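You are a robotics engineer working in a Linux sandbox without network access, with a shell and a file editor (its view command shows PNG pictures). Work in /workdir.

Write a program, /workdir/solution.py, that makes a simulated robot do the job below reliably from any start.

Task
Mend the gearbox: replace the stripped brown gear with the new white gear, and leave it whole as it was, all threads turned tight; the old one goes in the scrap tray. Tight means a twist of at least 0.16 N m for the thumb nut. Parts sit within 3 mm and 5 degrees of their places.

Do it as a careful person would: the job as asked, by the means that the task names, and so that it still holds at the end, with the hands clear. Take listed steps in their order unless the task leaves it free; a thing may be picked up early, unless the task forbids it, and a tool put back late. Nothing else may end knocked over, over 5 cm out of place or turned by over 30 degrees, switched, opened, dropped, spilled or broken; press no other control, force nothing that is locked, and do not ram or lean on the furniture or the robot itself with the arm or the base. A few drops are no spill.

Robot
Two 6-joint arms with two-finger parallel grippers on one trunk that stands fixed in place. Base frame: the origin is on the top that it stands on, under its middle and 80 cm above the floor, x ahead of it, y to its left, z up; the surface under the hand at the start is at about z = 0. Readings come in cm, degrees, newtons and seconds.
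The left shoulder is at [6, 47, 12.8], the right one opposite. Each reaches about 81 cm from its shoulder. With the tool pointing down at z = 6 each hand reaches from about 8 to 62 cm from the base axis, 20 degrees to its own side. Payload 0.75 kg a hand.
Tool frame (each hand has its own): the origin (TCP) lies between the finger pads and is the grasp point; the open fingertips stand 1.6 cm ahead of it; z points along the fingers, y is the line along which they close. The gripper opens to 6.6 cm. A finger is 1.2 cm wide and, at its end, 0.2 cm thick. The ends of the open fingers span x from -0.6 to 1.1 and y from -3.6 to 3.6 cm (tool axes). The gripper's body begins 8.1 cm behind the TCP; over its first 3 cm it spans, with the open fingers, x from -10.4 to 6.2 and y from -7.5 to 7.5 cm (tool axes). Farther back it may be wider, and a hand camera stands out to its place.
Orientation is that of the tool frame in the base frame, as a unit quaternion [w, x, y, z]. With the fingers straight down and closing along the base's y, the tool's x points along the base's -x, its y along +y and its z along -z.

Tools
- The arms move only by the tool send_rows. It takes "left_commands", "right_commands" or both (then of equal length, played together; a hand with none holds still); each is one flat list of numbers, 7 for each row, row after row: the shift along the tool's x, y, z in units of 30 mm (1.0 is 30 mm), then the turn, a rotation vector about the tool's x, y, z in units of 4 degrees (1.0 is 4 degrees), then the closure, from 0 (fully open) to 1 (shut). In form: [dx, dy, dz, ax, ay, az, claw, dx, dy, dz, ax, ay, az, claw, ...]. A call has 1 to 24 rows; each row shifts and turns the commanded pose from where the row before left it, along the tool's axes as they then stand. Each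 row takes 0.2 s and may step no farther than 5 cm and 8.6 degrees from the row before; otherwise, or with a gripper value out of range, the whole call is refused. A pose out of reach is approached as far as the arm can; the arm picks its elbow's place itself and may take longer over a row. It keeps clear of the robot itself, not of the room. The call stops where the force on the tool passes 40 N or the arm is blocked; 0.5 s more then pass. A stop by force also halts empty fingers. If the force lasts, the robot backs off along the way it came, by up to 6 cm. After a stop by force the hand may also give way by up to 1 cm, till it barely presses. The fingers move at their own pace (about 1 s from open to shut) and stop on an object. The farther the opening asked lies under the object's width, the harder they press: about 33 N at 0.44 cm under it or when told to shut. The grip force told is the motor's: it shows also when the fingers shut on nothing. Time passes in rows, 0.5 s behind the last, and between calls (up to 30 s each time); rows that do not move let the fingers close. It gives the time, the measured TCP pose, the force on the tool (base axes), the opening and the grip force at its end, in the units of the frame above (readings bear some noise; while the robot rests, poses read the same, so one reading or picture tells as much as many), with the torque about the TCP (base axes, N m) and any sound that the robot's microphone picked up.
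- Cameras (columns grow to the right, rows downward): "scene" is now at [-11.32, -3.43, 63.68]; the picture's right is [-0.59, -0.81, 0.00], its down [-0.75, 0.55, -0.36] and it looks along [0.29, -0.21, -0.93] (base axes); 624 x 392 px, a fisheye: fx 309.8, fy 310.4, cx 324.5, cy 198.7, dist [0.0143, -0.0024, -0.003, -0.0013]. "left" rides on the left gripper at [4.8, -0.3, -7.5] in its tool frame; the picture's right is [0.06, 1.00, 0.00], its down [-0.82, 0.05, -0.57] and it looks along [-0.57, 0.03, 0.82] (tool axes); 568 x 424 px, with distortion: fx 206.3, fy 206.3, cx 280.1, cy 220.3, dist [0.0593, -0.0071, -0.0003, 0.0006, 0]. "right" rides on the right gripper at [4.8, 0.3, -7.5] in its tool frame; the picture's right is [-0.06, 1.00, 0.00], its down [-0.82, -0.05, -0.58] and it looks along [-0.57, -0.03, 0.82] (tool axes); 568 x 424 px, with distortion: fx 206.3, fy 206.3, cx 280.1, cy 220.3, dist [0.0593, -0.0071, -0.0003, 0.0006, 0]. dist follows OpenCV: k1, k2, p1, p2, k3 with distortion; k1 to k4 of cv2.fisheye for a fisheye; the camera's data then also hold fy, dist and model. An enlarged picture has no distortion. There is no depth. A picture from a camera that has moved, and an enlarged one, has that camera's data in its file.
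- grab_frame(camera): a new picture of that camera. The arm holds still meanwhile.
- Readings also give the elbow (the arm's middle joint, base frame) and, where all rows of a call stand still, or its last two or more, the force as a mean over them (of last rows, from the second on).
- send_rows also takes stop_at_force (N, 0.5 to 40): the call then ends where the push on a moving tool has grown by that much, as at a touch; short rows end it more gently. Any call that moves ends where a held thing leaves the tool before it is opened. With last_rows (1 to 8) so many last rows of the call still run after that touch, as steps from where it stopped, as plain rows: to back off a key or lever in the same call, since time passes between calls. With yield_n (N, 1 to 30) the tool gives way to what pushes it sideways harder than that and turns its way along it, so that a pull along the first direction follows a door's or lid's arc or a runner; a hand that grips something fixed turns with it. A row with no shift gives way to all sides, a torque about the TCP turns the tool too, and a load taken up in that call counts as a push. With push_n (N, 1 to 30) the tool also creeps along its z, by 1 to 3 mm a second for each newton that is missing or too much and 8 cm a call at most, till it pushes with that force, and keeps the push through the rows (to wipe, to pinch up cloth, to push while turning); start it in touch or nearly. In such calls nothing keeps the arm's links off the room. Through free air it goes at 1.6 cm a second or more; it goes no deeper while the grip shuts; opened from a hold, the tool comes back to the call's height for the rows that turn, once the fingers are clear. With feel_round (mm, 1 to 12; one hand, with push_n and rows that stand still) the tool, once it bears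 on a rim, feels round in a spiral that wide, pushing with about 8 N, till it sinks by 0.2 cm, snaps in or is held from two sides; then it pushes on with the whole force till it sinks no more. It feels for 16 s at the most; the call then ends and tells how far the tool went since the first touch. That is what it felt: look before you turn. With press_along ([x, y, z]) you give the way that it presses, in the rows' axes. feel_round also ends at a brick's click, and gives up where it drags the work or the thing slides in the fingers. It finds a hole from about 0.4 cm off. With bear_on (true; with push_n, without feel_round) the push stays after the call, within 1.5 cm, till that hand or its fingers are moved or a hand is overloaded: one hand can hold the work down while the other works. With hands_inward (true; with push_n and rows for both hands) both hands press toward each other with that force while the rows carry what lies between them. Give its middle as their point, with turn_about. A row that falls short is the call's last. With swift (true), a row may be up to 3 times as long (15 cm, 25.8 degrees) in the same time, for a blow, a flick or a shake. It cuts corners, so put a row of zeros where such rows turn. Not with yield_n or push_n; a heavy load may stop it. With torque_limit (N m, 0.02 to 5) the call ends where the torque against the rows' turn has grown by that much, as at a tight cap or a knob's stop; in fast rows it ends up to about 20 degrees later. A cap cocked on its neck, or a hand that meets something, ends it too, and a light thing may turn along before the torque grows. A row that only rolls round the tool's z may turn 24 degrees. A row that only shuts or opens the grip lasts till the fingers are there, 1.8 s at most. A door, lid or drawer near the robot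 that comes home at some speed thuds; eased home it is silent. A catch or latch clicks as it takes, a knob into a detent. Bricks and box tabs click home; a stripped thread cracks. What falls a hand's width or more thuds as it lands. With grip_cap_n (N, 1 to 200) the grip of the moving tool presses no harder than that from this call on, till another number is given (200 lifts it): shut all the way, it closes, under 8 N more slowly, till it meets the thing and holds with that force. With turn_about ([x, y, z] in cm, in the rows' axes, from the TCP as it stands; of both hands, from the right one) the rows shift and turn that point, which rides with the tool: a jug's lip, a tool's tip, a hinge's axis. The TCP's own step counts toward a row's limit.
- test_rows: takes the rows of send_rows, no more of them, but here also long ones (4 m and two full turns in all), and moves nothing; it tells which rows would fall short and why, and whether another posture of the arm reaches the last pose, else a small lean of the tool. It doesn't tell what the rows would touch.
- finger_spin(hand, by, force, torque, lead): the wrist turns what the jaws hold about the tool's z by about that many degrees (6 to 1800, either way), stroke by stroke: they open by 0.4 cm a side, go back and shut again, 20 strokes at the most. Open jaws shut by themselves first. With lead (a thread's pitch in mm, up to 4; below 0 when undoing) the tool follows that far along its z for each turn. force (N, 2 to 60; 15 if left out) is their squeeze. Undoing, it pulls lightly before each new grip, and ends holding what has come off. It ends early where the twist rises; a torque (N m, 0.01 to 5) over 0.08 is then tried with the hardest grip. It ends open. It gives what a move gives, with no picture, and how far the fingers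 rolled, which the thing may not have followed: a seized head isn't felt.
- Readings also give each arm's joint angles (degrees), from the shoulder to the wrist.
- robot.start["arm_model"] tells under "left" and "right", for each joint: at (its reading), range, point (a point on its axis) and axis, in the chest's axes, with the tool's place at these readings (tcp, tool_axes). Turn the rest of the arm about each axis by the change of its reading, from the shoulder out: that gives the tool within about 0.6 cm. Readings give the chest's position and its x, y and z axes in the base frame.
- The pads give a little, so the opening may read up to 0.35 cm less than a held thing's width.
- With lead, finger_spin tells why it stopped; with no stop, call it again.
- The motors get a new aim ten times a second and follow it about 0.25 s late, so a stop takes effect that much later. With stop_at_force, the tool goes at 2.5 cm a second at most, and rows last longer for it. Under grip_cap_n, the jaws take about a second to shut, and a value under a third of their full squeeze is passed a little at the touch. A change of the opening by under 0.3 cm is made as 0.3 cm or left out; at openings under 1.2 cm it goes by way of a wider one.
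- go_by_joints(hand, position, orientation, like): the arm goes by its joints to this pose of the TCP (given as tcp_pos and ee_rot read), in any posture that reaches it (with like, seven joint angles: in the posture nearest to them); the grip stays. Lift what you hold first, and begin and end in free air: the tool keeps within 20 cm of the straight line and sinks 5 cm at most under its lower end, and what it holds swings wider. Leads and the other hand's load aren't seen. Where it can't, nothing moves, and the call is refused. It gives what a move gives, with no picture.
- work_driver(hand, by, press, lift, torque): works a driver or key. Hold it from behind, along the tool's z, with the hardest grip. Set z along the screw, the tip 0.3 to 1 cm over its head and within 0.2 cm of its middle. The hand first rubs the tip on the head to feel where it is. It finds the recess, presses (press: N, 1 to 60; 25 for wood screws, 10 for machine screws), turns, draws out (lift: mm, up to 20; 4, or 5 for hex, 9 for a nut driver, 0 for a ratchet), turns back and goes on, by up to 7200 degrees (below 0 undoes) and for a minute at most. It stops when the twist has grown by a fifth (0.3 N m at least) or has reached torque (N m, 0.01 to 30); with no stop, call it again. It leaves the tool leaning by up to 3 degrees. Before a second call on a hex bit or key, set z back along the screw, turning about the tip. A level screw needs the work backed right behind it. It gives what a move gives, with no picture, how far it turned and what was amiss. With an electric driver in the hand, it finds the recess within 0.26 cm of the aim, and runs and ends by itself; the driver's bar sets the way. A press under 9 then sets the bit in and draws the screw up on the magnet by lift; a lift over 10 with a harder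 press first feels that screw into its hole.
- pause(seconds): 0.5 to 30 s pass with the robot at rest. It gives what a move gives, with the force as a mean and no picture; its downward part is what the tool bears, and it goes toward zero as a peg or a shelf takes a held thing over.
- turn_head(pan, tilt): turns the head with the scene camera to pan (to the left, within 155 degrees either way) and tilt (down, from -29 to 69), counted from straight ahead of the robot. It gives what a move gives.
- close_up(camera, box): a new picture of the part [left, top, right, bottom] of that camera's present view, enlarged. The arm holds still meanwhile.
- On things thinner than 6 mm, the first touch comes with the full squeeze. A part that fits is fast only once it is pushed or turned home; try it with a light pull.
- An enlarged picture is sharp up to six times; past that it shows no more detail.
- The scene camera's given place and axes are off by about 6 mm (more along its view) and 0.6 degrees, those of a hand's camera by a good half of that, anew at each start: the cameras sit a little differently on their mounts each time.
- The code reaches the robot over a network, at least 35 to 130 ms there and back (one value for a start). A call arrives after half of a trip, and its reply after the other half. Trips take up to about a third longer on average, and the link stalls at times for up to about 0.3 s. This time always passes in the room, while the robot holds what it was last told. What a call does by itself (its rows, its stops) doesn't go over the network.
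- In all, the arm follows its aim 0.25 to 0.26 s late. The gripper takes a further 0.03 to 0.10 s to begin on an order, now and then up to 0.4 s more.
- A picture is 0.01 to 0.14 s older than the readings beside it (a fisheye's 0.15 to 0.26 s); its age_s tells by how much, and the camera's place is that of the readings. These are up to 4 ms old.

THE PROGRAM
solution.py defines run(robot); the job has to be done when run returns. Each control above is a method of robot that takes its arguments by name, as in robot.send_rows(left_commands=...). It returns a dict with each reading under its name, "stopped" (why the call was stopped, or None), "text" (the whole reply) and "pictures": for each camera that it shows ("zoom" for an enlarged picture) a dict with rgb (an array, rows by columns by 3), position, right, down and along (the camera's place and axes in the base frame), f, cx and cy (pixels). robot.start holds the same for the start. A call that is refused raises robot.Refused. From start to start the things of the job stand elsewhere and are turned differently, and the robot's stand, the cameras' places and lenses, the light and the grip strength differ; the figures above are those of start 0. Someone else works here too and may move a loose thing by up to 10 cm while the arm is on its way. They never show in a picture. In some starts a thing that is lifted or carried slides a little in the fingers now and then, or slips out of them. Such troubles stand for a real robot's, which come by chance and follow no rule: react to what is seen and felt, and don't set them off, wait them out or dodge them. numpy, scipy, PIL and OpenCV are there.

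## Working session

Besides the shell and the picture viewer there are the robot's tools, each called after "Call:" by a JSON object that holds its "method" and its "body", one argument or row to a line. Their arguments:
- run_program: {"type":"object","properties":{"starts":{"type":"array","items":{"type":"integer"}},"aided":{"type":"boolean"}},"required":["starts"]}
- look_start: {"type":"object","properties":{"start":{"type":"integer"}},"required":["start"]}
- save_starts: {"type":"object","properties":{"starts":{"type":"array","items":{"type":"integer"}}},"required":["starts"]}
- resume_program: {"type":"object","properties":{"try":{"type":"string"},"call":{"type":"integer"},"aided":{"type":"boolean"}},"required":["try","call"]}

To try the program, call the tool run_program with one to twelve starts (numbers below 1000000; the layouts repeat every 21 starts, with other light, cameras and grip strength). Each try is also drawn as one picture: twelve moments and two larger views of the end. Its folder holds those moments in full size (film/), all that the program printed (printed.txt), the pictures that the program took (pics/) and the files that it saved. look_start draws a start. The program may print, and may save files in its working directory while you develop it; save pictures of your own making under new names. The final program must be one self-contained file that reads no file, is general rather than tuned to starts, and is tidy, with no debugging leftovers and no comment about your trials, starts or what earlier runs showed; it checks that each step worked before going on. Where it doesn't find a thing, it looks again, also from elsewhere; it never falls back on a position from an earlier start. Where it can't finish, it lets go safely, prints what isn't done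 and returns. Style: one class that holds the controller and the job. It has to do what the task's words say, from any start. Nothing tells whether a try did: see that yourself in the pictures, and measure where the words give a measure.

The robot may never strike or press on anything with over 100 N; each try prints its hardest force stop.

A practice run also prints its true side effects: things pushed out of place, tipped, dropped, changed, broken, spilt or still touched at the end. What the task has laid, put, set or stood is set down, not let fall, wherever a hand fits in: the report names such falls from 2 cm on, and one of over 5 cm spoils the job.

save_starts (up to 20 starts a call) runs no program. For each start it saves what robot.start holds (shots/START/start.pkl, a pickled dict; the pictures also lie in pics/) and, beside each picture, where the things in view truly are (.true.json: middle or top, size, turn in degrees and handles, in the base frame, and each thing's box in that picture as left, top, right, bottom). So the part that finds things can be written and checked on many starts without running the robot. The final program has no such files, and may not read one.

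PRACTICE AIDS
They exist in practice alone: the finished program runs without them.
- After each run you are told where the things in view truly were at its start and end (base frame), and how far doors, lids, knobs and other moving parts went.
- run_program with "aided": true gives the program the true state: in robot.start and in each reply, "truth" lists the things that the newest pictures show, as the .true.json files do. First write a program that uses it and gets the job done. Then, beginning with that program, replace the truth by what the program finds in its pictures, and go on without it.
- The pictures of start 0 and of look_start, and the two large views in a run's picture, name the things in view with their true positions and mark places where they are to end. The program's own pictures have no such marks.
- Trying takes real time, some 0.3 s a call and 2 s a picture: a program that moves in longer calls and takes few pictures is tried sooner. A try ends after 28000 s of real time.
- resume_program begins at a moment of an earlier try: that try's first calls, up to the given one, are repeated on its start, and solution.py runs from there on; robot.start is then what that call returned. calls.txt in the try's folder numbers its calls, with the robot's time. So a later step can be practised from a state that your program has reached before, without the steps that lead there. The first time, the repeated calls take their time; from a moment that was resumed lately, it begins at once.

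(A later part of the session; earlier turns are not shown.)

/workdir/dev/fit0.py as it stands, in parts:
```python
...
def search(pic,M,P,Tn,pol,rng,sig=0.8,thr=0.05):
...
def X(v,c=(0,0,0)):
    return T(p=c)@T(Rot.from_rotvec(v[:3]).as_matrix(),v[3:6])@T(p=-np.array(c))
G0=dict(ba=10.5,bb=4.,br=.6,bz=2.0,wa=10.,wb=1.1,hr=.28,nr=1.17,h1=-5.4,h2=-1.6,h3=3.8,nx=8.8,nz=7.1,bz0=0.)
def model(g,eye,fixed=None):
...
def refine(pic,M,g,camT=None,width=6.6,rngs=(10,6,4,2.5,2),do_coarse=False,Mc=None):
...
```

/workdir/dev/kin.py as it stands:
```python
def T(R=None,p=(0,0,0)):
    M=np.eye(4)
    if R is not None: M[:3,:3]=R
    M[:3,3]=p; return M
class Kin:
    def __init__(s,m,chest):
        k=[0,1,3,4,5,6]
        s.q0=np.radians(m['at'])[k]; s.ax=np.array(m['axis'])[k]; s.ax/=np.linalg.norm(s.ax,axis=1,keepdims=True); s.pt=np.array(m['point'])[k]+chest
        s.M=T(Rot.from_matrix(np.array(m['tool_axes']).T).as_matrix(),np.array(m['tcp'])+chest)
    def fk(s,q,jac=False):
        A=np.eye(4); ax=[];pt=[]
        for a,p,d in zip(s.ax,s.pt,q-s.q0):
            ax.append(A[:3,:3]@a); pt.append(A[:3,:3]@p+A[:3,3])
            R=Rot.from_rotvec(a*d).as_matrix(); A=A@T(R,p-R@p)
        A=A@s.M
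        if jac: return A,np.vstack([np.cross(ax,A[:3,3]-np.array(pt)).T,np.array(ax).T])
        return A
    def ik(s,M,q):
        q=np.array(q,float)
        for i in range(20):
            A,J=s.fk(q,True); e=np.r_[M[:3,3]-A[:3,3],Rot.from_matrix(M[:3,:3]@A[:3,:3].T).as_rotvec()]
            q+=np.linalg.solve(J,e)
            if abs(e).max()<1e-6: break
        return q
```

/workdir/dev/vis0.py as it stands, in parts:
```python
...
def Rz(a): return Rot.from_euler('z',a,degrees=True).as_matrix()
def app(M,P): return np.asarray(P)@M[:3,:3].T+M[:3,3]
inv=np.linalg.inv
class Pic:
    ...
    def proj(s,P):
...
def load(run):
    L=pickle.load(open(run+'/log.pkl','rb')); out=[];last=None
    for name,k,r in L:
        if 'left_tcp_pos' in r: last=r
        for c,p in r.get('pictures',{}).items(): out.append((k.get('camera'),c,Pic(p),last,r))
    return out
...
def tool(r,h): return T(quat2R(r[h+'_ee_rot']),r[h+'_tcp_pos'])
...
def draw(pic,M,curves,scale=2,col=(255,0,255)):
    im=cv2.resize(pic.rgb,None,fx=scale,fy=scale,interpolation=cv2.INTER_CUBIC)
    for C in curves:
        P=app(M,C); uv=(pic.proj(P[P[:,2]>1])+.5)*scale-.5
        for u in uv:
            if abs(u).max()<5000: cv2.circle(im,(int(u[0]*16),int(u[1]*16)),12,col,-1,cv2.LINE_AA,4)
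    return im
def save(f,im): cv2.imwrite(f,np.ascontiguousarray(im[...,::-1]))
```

View /workdir/pics/a.png

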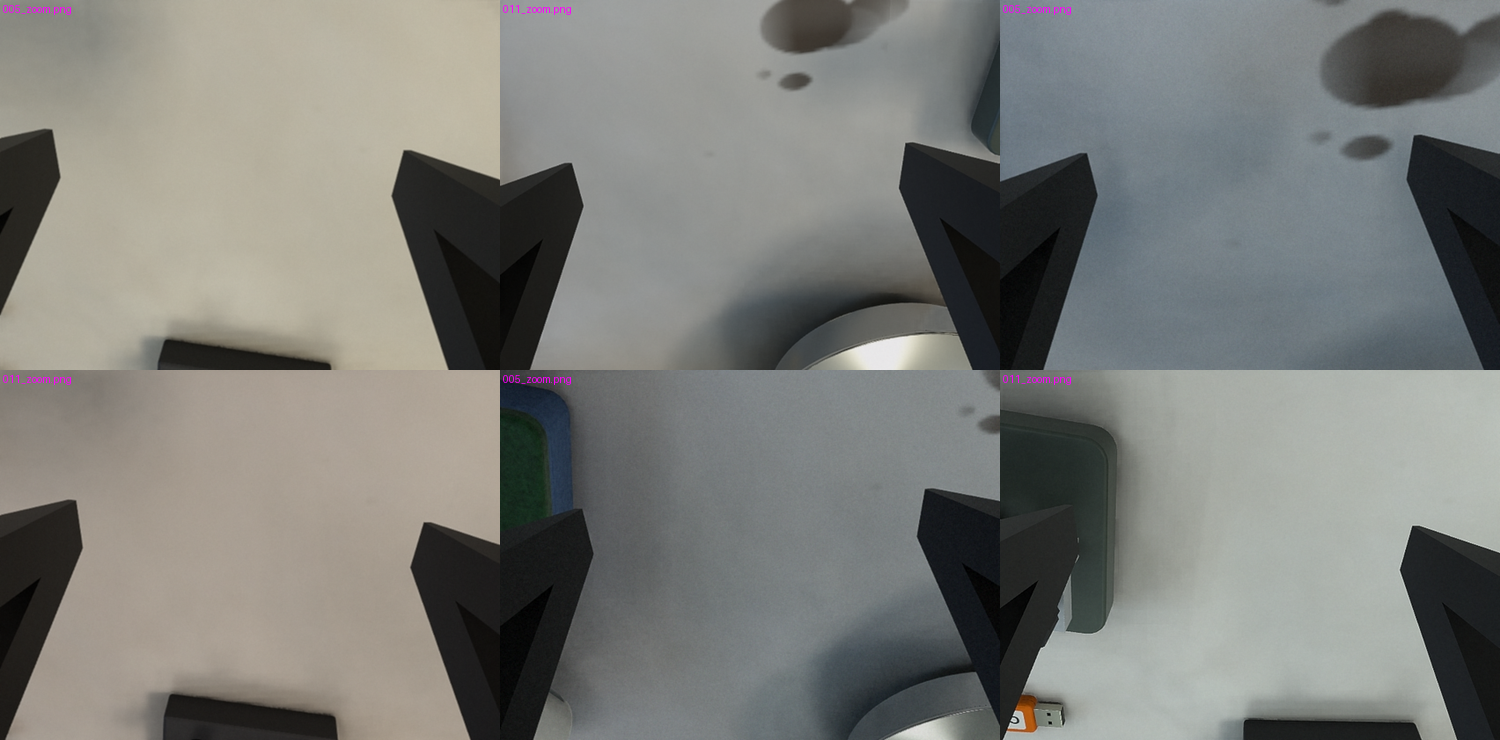

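```bash
cd /workdir/dev; cat > t5.py <<'E'
from fit0 import *
import fit0,glob,json
exec(open('kin.py').read())
np.set_printoptions(precision=2,suppress=True,linewidth=200)
g={'ba': 10.5, 'bb': 4.0, 'br': 0.82, 'bz': 1.96, 'wa': 10.0, 'wb': 1.1, 'hr': 0.325, 'nr': 1.16, 'h1': -5.44, 'h2': -1.6, 'h3': 3.82, 'nx': 8.83, 'nz': 7.08, 'bz0': 0.0}
G0.update(g)
out={}
for run in sorted(glob.glob('../runs/006*')):
    s=int(run.split('start')[1]); st=pickle.load(open(f'../shots/{s%21}/start.pkl','rb'))
    TT=json.load(open(f'../shots/{s%21}/pics/000_scene.true.json'))['things']
    gb=[t for t in TT if t['name']=='gearbox base'][0]; n=[t['centre'] for t in TT if t['name']=='thumb nut']
    G=T(Rz(gb['yaw']),gb['centre'][:2]+[0])
    E=np.eye(4); rec=[]
    for cam,c,pic,last,r in load(run):
        if c=='zoom': continue
        K=Kin(st['arm_model'][cam],np.array(st['chest position']))
        tl=tool(last,cam); camT=inv(tl)@pic.pose
        q=K.ik(tl,np.radians(last[cam+'_joint angles'])[[0,1,3,4,5,6]])
        d=np.median([x['d'] for x in rec],0) if rec else np.zeros(6)
        M0=inv(K.fk(q+d)@camT)@G
        M,obs,med,n,m=refine(pic,M0,g,camT,6.6,do_coarse=True)
        tr=G@inv(M)@inv(camT); d=K.ik(tr,q)-q
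        P=model(g,inv(M)[:3,3])[0]; ok=obs[2]
        print(s,cam[0],tl[:3,3],np.degrees(q).round(0),'%.2f %d/%d'%(med,n,m),'dp',tr[:3,3]-tl[:3,3],'dr',np.degrees(Rot.from_matrix(tr[:3,:3]@tl[:3,:3].T).as_rotvec()),'dq',np.degrees(d))
        if n>.6*m and n>100: rec.append(dict(d=d,q=q,pic=pic,camT=camT,M=M,P=P[ok],uv=obs[0][ok],n=obs[1][ok],G=G,K=(st['arm_model'][cam],np.array(st['chest position'])),hand=cam))
    out[s]=rec
pickle.dump(out,open('survey.pkl','wb'))
E
python3 t5.py | head -34
```

```text
25 r [ 23.55 -15.59  14.96] [ 61.   2. 102.  -0.  76.  -1.] 0.08 251/313 dp [-0.53  0.56  0.15] dr [ 1.5  -0.6  -3.22] dq [ 1.06 -0.64  0.5   0.17 -1.44  4.25]
25 r [ 23.6  -15.49  14.9 ] [ 61.   3. 102.  -0.  76.  68.] 0.14 306/307 dp [-0.59  0.76  0.15] dr [ 1.95 -0.58 -3.13] dq [ 1.19 -0.62  0.48  0.39 -1.85  4.22]
25 r [ 23.55 -15.4   14.94] [ 61.   3. 102.  -0.  76. 138.] 0.13 308/361 dp [-0.36  0.89  0.13] dr [ 2.2  -0.71 -3.06] dq [ 0.96 -0.38  0.24  0.38 -2.12  3.94]
25 r [ 23.64 -15.23  14.96] [ 61.   3. 102.  -0.  76.  69.] 0.14 301/301 dp [-0.61  0.77  0.17] dr [ 1.99 -0.58 -3.15] dq [ 1.21 -0.64  0.49  0.37 -1.87  4.28]
25 r [ 23.6  -15.24  14.96] [ 61.   3. 102.  -0.  76.  -1.] 0.10 295/361 dp [-0.51  0.53  0.17] dr [ 1.53 -0.53 -3.19] dq [ 0.98 -0.67  0.51  0.23 -1.43  4.12]
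25 r [ 23.63 -15.28  14.95] [ 61.   3. 102.  -0.  76. -71.] 0.14 263/280 dp [-0.17  0.49  0.11] dr [ 1.7  -0.31 -3.22] dq [ 0.32 -0.45  0.35  0.53 -1.54  3.41]
25 r [ 23.59 -15.33  14.96] [  61.    3.  102.   -0.   76. -141.] 0.20 313/317 dp [-0.02  0.71  0.33] dr [ 1.74 -0.73 -3.07] dq [ 0.47 -0.22 -0.37  0.17 -1.27  3.5 ]
25 r [ 23.62 -15.27  14.97] [ 61.   3. 102.  -0.  76. -72.] 0.14 263/281 dp [-0.16  0.5   0.13] dr [ 1.68 -0.35 -3.21] dq [ 0.34 -0.43  0.29  0.49 -1.5   3.43]
25 r [ 23.61 -15.29  14.95] [ 61.   3. 102.  -0.  76.  -2.] 0.08 250/315 dp [-0.55  0.54  0.16] dr [ 1.54 -0.56 -3.2 ] dq [ 1.05 -0.7   0.57  0.21 -1.47  4.21]
25 r [ 32.71 -15.18  12.52] [  50.   13.   93.   -0.   74. -129.] 0.09 136/178 dp [-0.42  0.64  0.79] dr [ 1.19 -4.66 -3.24] dq [ 2.48 -2.3   1.86 -3.3  -3.19  6.71]
25 r [22.77 -7.26 12.29] [ 67.  16.  89.  -1.  75. 150.] 0.11 357/385 dp [-0.45  0.95  0.15] dr [ 2.2  -0.82 -3.16] dq [ 1.04 -0.24  0.08 -0.03 -2.15  4.23]
25 r [ 22.86 -23.12  12.42] [ 55.  -9. 121.  -0.  68. -35.] 0.10 333/342 dp [-0.25  0.45  0.19] dr [ 1.41 -0.33 -3.18] dq [ 0.6  -0.59  0.24  0.48 -0.99  3.6 ]
25 r [ 22.69 -15.53  21.21] [62.  0. 93. -0. 88. -1.] 0.07 341/379 dp [-0.62  0.49  0.2 ] dr [ 1.72 -0.7  -3.03] dq [ 1.14 -0.93  0.72  0.19 -1.61  4.17]
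25 r [ 22.9  -30.4    8.65] [ 45. -16. 135.  -0.  60. -45.] 0.33 342/356 dp [-0.1   0.14  0.32] dr [ 1.18 -0.42 -3.18] dq [-0.01 -1.06  0.27  0.57 -0.33  2.9 ]
25 r [ 34.9  -27.01   8.4 ] [  35.    5.  113.   -0.   62. -100.] 0.12 199/246 dp [0.43 0.21 1.55] dr [-0.23 -5.02 -2.3 ] dq [ 1.72 -2.74  0.41 -3.78 -1.45  5.74]
25 r [ 22.49 -30.42  19.54] [ 45. -23. 119.  -0.  84. -45.] 0.17 375/384 dp [-0.08  0.27  0.27] dr [ 1.34 -0.5  -3.02] dq [ 0.12 -0.68  0.01  0.59 -0.64  3.08]
26 l [22.42 10.22 14.91] [66. 10. 92. -0. 78. -1.] 0.10 296/365 dp [-0.97 -1.08  0.22] dr [-3.68  0.32  3.13] dq [ 1.03 -1.07  1.09  1.73 -3.32  3.75]
26 l [22.5   9.98 14.92] [ 66.  11.  92.  -1.  78. -70.] 0.16 304/349 dp [-0.94 -0.86  0.21] dr [-3.65  1.18  3.05] dq [ 0.49 -1.19  1.28  2.55 -3.01  2.96]
26 l [22.47  9.93 14.95] [  66.   11.   91.   -1.   78. -141.] 0.27 301/305 dp [-0.81 -0.56  0.25] dr [-3.68  0.9   3.03] dq [ 0.26 -1.7   1.89  2.3  -3.24  2.77]
26 l [22.49  9.76 14.98] [ 66.  11.  91.  -0.  78. -72.] 0.17 303/349 dp [-0.93 -0.83  0.22] dr [-3.7   1.25  3.06] dq [ 0.42 -1.25  1.38  2.62 -3.07  2.89]
26 l [22.47  9.78 14.97] [66. 11. 91. -0. 78. -2.] 0.12 298/371 dp [-0.97 -1.08  0.22] dr [-3.74  0.37  3.09] dq [ 1.02 -1.09  1.14  1.76 -3.38  3.71]
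26 l [22.41  9.83 14.97] [66. 11. 91. -0. 78. 68.] 0.17 291/292 dp [-0.74 -1.04  0.21] dr [-3.67  0.14  3.03] dq [ 0.8  -1.    1.03  1.55 -3.38  3.47]
26 l [22.49  9.79 14.96] [ 66.  11.  91.  -1.  78. 138.] 0.15 323/363 dp [-0.63 -0.78  0.2 ] dr [-3.56  0.46  3.05] dq [ 0.39 -1.21  1.34  1.81 -3.23  3.04]
26 l [22.4   9.79 14.97] [66. 11. 91. -0. 78. 69.] 0.17 295/295 dp [-0.73 -1.02  0.2 ] dr [-3.68  0.16  3.04] dq [ 0.76 -1.03  1.09  1.57 -3.41  3.44]
26 l [22.41  9.79 14.97] [66. 11. 91. -0. 78. -1.] 0.10 294/367 dp [-0.97 -1.06  0.21] dr [-3.66  0.34  3.09] dq [ 1.02 -1.08  1.14  1.72 -3.32  3.72]
26 l [31.35  9.57 12.52] [  56.   20.   83.   -0.   77. -124.] 0.10 116/157 dp [-1.21 -0.8   0.73] dr [-3.   -3.48  2.7 ] dq [ 2.53 -3.13  3.47 -1.65 -4.64  5.69]
26 l [21.57 17.64 12.53] [ 62.  -2. 113.  -0.  69. -27.] 0.14 364/388 dp [-0.91 -1.    0.22] dr [-3.7   0.38  3.28] dq [ 1.06 -1.24  1.1   2.03 -3.01  3.6 ]
26 l [21.63  1.63 12.45] [ 71.  26.  74.  -0.  81. 149.] 0.11 372/386 dp [-0.79 -0.77  0.23] dr [-3.63  0.51  2.94] dq [ 0.54 -1.45  1.96  1.57 -3.81  3.19]
26 l [21.22  9.61 21.13] [68.  9. 81. -0. 91.  0.] 0.09 320/378 dp [-1.12 -1.02  0.24] dr [-3.73  0.26  2.75] dq [ 1.23 -1.28  1.29  1.57 -3.42  3.93]
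26 l [21.53 24.57  8.4 ] [ 55.  -9. 129.  -0.  59. -34.] 0.23 328/374 dp [-0.78 -0.74  0.26] dr [-3.52 -0.    3.55] dq [ 0.91 -1.81  1.38  2.15 -2.53  3.36]
26 l [33.49 21.39  8.55] [ 43.   9. 107.  -0.  64. -92.] 0.16 198/246 dp [-0.52 -0.67  1.27] dr [-2.72 -5.08  2.84] dq [ 2.26 -4.04  2.99 -2.14 -4.39  6.09]
26 l [21.36 24.91 19.49] [ 55. -16. 113.  -0.  84. -34.] 0.15 367/385 dp [-0.83 -0.86  0.36] dr [-3.51  0.02  2.86] dq [ 1.04 -1.57  0.76  1.97 -2.14  3.64]
26 l [ 9.57 23.64 10.24] [ 82. -18. 134.  -1.  64.  33.] 0.21 260/295 dp [-1.46 -1.02  0.92] dr [-3.12  3.67  4.25] dq [ 0.55 -1.05 -0.9   4.37 -0.7   2.97]
33 l [23.65 21.61 14.84] [ 56.  -7. 113.  -1.  74.  -1.] 0.09 303/321 dp [0.16 0.45 0.09] dr [ 0.74  0.97 -2.24] dq [-0.93  0.17 -0.36  0.33  1.33 -3.28]
```

```bash
cd /workdir/dev; cat > t6.py <<'E'
from fit0 import *
exec(open('kin.py').read())
np.set_printoptions(precision=2,suppress=True,linewidth=200)
S=pickle.load(open('survey.pkl','rb')); mounts={}
for s,rec in S.items():
    K=Kin(*rec[0]['K']); n=len(rec)
    def true(v,r):
        A,J=K.fk(r['q'],True)
        return K.fk(r['q']+v[:6]+J[2]/50*np.array([0,v[6],v[7],0,0,0]))
    def f(v):
        out=[v[:6]/np.radians(3),v[6:8]/np.radians(1.5),v[8:11]/np.radians(.25),v[11:14]/.25,v[14:16]/.04,v[16:17]/np.radians(.4)]
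        for i,r in enumerate(rec):
            e=v[17+6*i:][:6]; G=r['G']@X(np.r_[0,0,v[16],v[14:16],0])
            M=inv(true(v,r)@X(e)@T(p=v[11:14])@r['camT']@X(np.r_[v[8:11],0,0,0]))@G
            res=((r['pic'].proj(app(M,r['P'][::4]))-r['uv'][::4])*r['n'][::4]).sum(1)
            out+=[np.sign(res)*np.sqrt(np.log1p((res/.5)**2))*.7,e[:3]/np.radians(.2),e[3:]/.1]
        return np.concatenate(out)
    v0=np.zeros(17+6*n); v0[:6]=np.median([r['d'] for r in rec],0)
    for i,r in enumerate(rec):
        Ei=inv(true(v0,r))@r['G']@inv(r['M'])@inv(r['camT']); v0[17+6*i:][:6]=np.r_[Rot.from_matrix(Ei[:3,:3]).as_rotvec(),Ei[:3,3]]
    r=least_squares(f,v0,x_scale='jac',max_nfev=25); v=r.x
    print(s,rec[0]['hand'],'d',np.degrees(v[:6]),'sag',np.degrees(v[6:8]),'mount r',np.degrees(v[8:11]),'t',v[11:14],'G',v[14:16],np.degrees(v[16]))
    e=v[17:].reshape(-1,6); print('   per-pic rms',np.degrees(e[:,:3]).std(0),e[:,3:].std(0),'max',abs(np.degrees(e[:,:3])).max(0),abs(e[:,3:]).max(0))
    mounts[s]=(rec[0]['hand'],v[8:14])
pickle.dump(mounts,open('mounts.pkl','wb'))
E
time python3 t6.py
```

```text
25 right d [ 0.82 -0.39  0.36  0.29 -1.75  3.46] sag [-0.05  0.21] mount r [0.18 0.12 0.11] t [ 0.23  0.03 -0.09] G [-0.02  0.01] 0.41612999179492005
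   per-pic rms [0.08 0.07 0.03] [0.03 0.03 0.04] max [0.16 0.13 0.06] [0.09 0.05 0.1 ]
26 left d [ 0.65 -1.68  1.28  1.89 -3.2   2.54] sag [-0.7   0.13] mount r [-0.12 -0.09 -0.06] t [-0.06 -0.17 -0.01] G [0.04 0.02] -0.7021869265535275
   per-pic rms [0.07 0.1  0.06] [0.06 0.06 0.04] max [0.13 0.18 0.19] [0.15 0.18 0.08]
33 left d [-1.14  0.76 -0.83  0.51  1.37 -2.93] sag [ 0.83 -0.57] mount r [0.06 0.03 0.05] t [ 0.04 -0.03  0.03] G [ 0.   -0.01] 0.622215414744134
   per-pic rms [0.1  0.05 0.04] [0.02 0.04 0.03] max [0.18 0.12 0.12] [0.05 0.08 0.08]
36 right d [ 1.96 -0.61  0.46 -2.23 -2.2   0.64] sag [-0.37  0.86] mount r [ 0.05 -0.13 -0.08] t [ 0.52  0.03 -0.45] G [-0.02  0.01] 0.9359167985244355
   per-pic rms [0.1  0.09 0.07] [0.04 0.04 0.05] max [0.22 0.17 0.12] [0.07 0.1  0.09]
39 right d [-1.08 -0.09  0.47  2.46 -0.45  1.84] sag [ 0.26 -0.84] mount r [0.37 0.19 0.13] t [0.12 0.15 0.09] G [-0.01  0.  ] -0.03567569228544556
   per-pic rms [0.06 0.07 0.07] [0.04 0.03 0.06] max [0.13 0.14 0.18] [0.1  0.06 0.18]
real	0m50.372s
user	1m0.221s
sys	0m0.112s
```

```bash
cd /workdir/dev; cat > t7.py <<'E'
from fit0 import *
import glob
np.set_printoptions(precision=3,suppress=True,linewidth=200)
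mounts=pickle.load(open('mounts.pkl','rb'))
def fm(p,w=6.59):
    xa,xb,kx,kb,th=p; out=[]
    for s in(1,-1):
        y=s*w/2; B=np.array([xb,y,1.6]);A=np.array([xa,y,1.6]);A2=np.array([xa,y+s*th,1.6])
        for P0,P1,u in [(A2,A2+[.25,s*kb,-1],np.linspace(.1,.9,9)),(B,A,np.linspace(.15,.85,8)),(B+[-kx,0,-1],B,np.linspace(-1.5,.85,16))]:
            t=(P1-P0)*s; out.append((P0+np.outer(u,P1-P0),np.tile(t/np.linalg.norm(t),(len(u),1))))
    return [np.concatenate(x) for x in zip(*out)]
p=np.array([.6,-.6,.25,.5,.2]); D=[]
for run in sorted(glob.glob('../runs/006*')):
    s=int(run.split('start')[1])
    for cam,c,pic,last,r in load(run):
        if c=='zoom': D.append([s,cam,pic,inv(tool(last,cam))@pic.pose,np.zeros(3)])
for it in range(4):
    P,Tn=fm(p); obs=[]
    for d in D:
        s,cam,pic,camT,t=d
        for rng in ((30,20,10,5) if it<2 else (5,3)):
            q,n,ok=search(pic,inv(T(p=t)@camT),P,Tn,np.full(len(P),-1*0),rng,thr=.04)
            t=least_squares(lambda t:np.r_[((pic.proj(app(inv(T(p=t)@camT),P[ok]))-q[ok])*n[ok]).sum(1),t*.3],t,loss='cauchy',f_scale=rng/3).x
        d[4]=t; obs.append((q,n,ok))
    def f(v):
        P,_=fm(v[:5]); out=[]
        for i,((s,cam,pic,camT,_),(q,n,ok)) in enumerate(zip(D,obs)):
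            e=v[5+6*i:][:6]
            res=((pic.proj(app(inv(T(p=e[3:])@camT@X(np.r_[e[:3],0,0,0])),P[ok]))-q[ok])*n[ok]).sum(1)
            out+=[np.sign(res)*np.sqrt(np.log1p((res/.5)**2)),e[:3]/np.radians(.2),e[3:]/.25]
        return np.concatenate(out)
    v=least_squares(f,np.r_[p,np.concatenate([np.r_[0,0,0,d[4]] for d in D])],x_scale='jac').x; p=v[:5]; print(p)
for i,d in enumerate(D):
    print(d[0],d[1],d[3][:3,3],'t',v[5+6*i:][3:6],'r',np.degrees(v[5+6*i:][:3]),obs[i][2].sum(), (mounts[d[0]][1][3:],np.degrees(mounts[d[0]][1][:3])) if mounts[d[0]][0]==d[1] else '')
ims=[draw(d[2],inv(T(p=d[4])@d[3]),[fm(p)[0]],1) for d in D[:2]]
save('../pics/a.png',np.hstack(ims))
E
time python3 t7.py
```

```text
[ 0.788 -0.067  0.155  0.172  0.653]
[ 0.886 -0.101  0.165  0.248  0.269]
[ 0.911 -0.102  0.165  0.268  0.123]
[ 0.92  -0.102  0.166  0.272  0.085]
25 left [ 4.832 -0.35  -7.42 ] t [-0.165  0.273  0.242] r [-0.079  0.167 -0.063] 66 
25 right [ 4.837  0.254 -7.357] t [ 0.161  0.029 -0.157] r [0.249 0.113 0.382] 66 (array([ 0.232,  0.028, -0.085]), array([0.179, 0.118, 0.111]))
26 right [ 4.837  0.228 -7.395] t [ 0.177 -0.13  -0.404] r [ 0.002 -0.096 -0.179] 66 
26 left [ 4.804 -0.368 -7.395] t [-0.093 -0.029  0.149] r [-0.085 -0.259 -0.474] 66 (array([-0.064, -0.173, -0.006]), array([-0.123, -0.09 , -0.065]))
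33 right [ 4.837  0.325 -7.429] t [-0.229 -0.288 -0.095] r [-0.197 -0.216 -0.02 ] 65 
33 left [ 4.893 -0.235 -7.379] t [-0.034 -0.092 -0.042] r [-0.075  0.024 -0.34 ] 54 (array([ 0.036, -0.03 ,  0.031]), array([0.058, 0.026, 0.046]))
36 left [ 4.823 -0.246 -7.409] t [0.033 0.064 0.158] r [-0.054 -0.047 -0.543] 66 
36 right [ 4.826  0.3   -7.4  ] t [ 0.427 -0.054 -0.699] r [ 0.301 -0.062 -0.166] 66 (array([ 0.524,  0.029, -0.452]), array([ 0.05 , -0.129, -0.084]))
39 left [ 4.761 -0.31  -7.378] t [-0.422  0.294  0.097] r [-0.357  0.324 -0.194] 65 
39 right [ 4.772  0.25  -7.387] t [0.146 0.107 0.537] r [0.219 0.301 0.173] 66 (array([0.122, 0.147, 0.093]), array([0.368, 0.189, 0.135]))
real	0m3.681s
user	0m6.104s
sys	0m0.088s
```

View /workdir/pics/a.png

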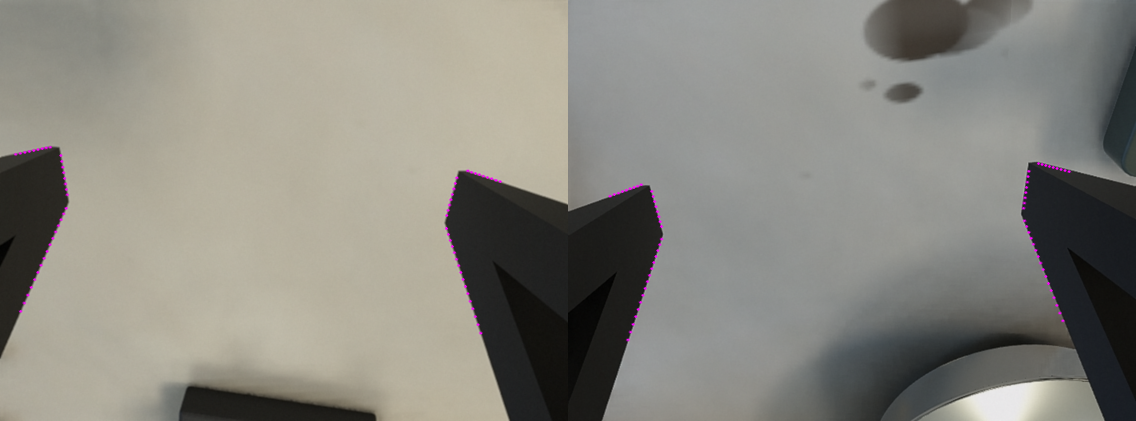

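```bash
cd /workdir; cat > dev/core.py <<'E'
import cv2
import numpy as np
from scipy.spatial.transform import Rotation

inv = np.linalg.inv
DEG = np.pi / 180
SIDE = {"left": 1, "right": -1}


def frame(rotation=None, position=(0, 0, 0)):
    pose = np.eye(4)
    if rotation is not None:
        pose[:3, :3] = rotation
    pose[:3, 3] = position
    return pose


def motion(step):
    """Pose of a small motion given as shift and rotation vector."""
    return frame(cv2.Rodrigues(np.array(step[3:], float))[0], step[:3])


def step_of(pose):
    return np.r_[pose[:3, 3], Rotation.from_matrix(pose[:3, :3]).as_rotvec()]


def upright(x, y, z, yaw=0.0):
    return motion([x, y, z, 0, 0, yaw])


def pointing_down(x, y, z, yaw):
    return upright(x, y, z, yaw) @ np.diag([-1.0, 1, -1, 1])


def yaw_of(pose):
    return np.arctan2(-pose[0, 1], pose[1, 1])


def wrap(angle, period=2 * np.pi):
    return (angle + period / 2) % period - period / 2


def carry(pose, points):
    return np.asarray(points) @ pose[:3, :3].T + pose[:3, 3]


def camera_pose(pic):
    axes = np.column_stack([pic["right"], pic["down"], pic["along"]])
    return frame(Rotation.from_matrix(axes).as_matrix(), pic["position"])


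def project(pic, points):
    """Pixels of points given in the camera's frame."""
    xy = points[..., :2] / np.maximum(points[..., 2:], 1e-3)
    k = pic.get("dist")
    if pic.get("model") == "fisheye":
        r = np.linalg.norm(points[..., :2], axis=-1, keepdims=True) + 1e-9
        angle = np.arctan2(r, points[..., 2:])
        xy = points[..., :2] / r * angle * np.polyval([*k[::-1], 1], angle ** 2)
    elif k is not None:
        x, y = np.moveaxis(xy, -1, 0)
        r2 = np.minimum(x * x + y * y, 6)
        gain = np.polyval([k[4], k[1], k[0], 1], r2)
        xy = np.stack([x * gain + 2 * k[2] * x * y + k[3] * (r2 + 2 * x * x),
                       y * gain + 2 * k[3] * x * y + k[2] * (r2 + 2 * y * y)], -1)
    return xy * [pic["f"], pic.get("fy", pic["f"])] + [pic["cx"], pic["cy"]]


def sample(image, pixels):
    return cv2.remap(image, pixels.astype(np.float32), None, cv2.INTER_LINEAR, borderMode=cv2.BORDER_REPLICATE)


def rim(x, a, b, r, step):
    """Points and outward normals round a rounded rectangle with half sides a and b."""
    points, normals = [], []
    for i, corner in enumerate(np.array([(1, 1), (-1, 1), (-1, -1), (1, -1)]) * [a - r, b - r]):
        n = int(np.ceil(2.4 * r / step))
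        angle = (i + (np.arange(n) + 0.5) / max(n, 1)) * np.pi / 2
        out = np.column_stack([np.cos(angle), np.sin(angle)])
        side = np.round([-np.sin(i * np.pi / 2), np.cos(i * np.pi / 2)])
        length = 2 * ((b if i % 2 else a) - r)
        n = int(length / step)
        points += [corner + r * out, corner + r * side + np.outer(np.arange(n) + 0.5, [-side[1], side[0]]) * length / max(n, 1)]
        normals += [out, np.tile(side, (n, 1))]
    return np.vstack(points) + [x, 0], np.vstack(normals)


def edge(outline, z, sign, facing=0):
    """Edge samples: point, outward normal, sign of the outward brightness step, side that shows."""
    points, normals = outline
    one = np.ones(len(points))
    return np.column_stack([points, z * one, normals, 0 * one, sign * one, facing * one])


def disc(x, r, step=0.15):
    return rim(x, r, r, r, step)


def hides(solids, points, eye):
    """Which points are hidden from the eye by solids (x, a, b, r, bottom, top)."""
    hidden = np.zeros(len(points), bool)
    ray = eye - points
    for x, a, b, r, bottom, top in solids:
        near, far = (np.clip((z - points[:, 2]) / ray[:, 2], 0, 1) for z in (bottom, top))
        t = near[:, None] + (far - near)[:, None] * np.linspace(0, 1, 9)
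        q = np.abs(points[:, None, :2] + t[..., None] * ray[:, None, :2] - [x, 0]) - [a - r, b - r]
        distance = np.linalg.norm(np.maximum(q, 0), axis=2) + np.minimum(q.max(2), 0) - r
        hidden |= (distance.min(1) < 0.1) & (far > 1e-3)
    return hidden


def fingers_hide(points, eye, opening):
    hidden = np.zeros(len(points), bool)
    for back in np.linspace(-0.2, 7, 25):
        t = (1.6 - back - eye[2]) / (points[:, 2] - eye[2])
        x, y, _ = (eye + (points - eye) * t[:, None]).T
        out = abs(y) - opening / 2
        hidden |= ((t > 0) & (t < 1) & (out > -0.2) & (out < 0.5 + 0.45 * back)
                   & (x > -0.3 - 0.2 * back) & (x < 1.2 + 0.25 * back))
    return hidden


def finger_edges(opening):
    rows = []
    for s in (1, -1):
        near, far = np.array([[0.96, s * opening / 2, 1.6], [-0.06, s * opening / 2, 1.6]])
        for start, run, out, spots in (
                (near + [0, s * 0.085, 0], [0.25, s * 0.272, -1], [1, s * 0.3, 0.3], np.linspace(0.15, 0.9, 9)),
                (far, near - far, [0, -s, 1], np.linspace(0.15, 0.85, 8)),
                (far, [-0.166, 0, -1], [-1, -s, 0], np.linspace(0.15, 2.5, 16))):
            run = np.array(run) / np.linalg.norm(run) if False else np.array(run)
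            rows += [[*(start + t * run), *np.cross(run, np.cross(out, run)), 1, 0, *run] for t in spots]
    return np.array(rows)
E
echo
```

```text
(no output)
```

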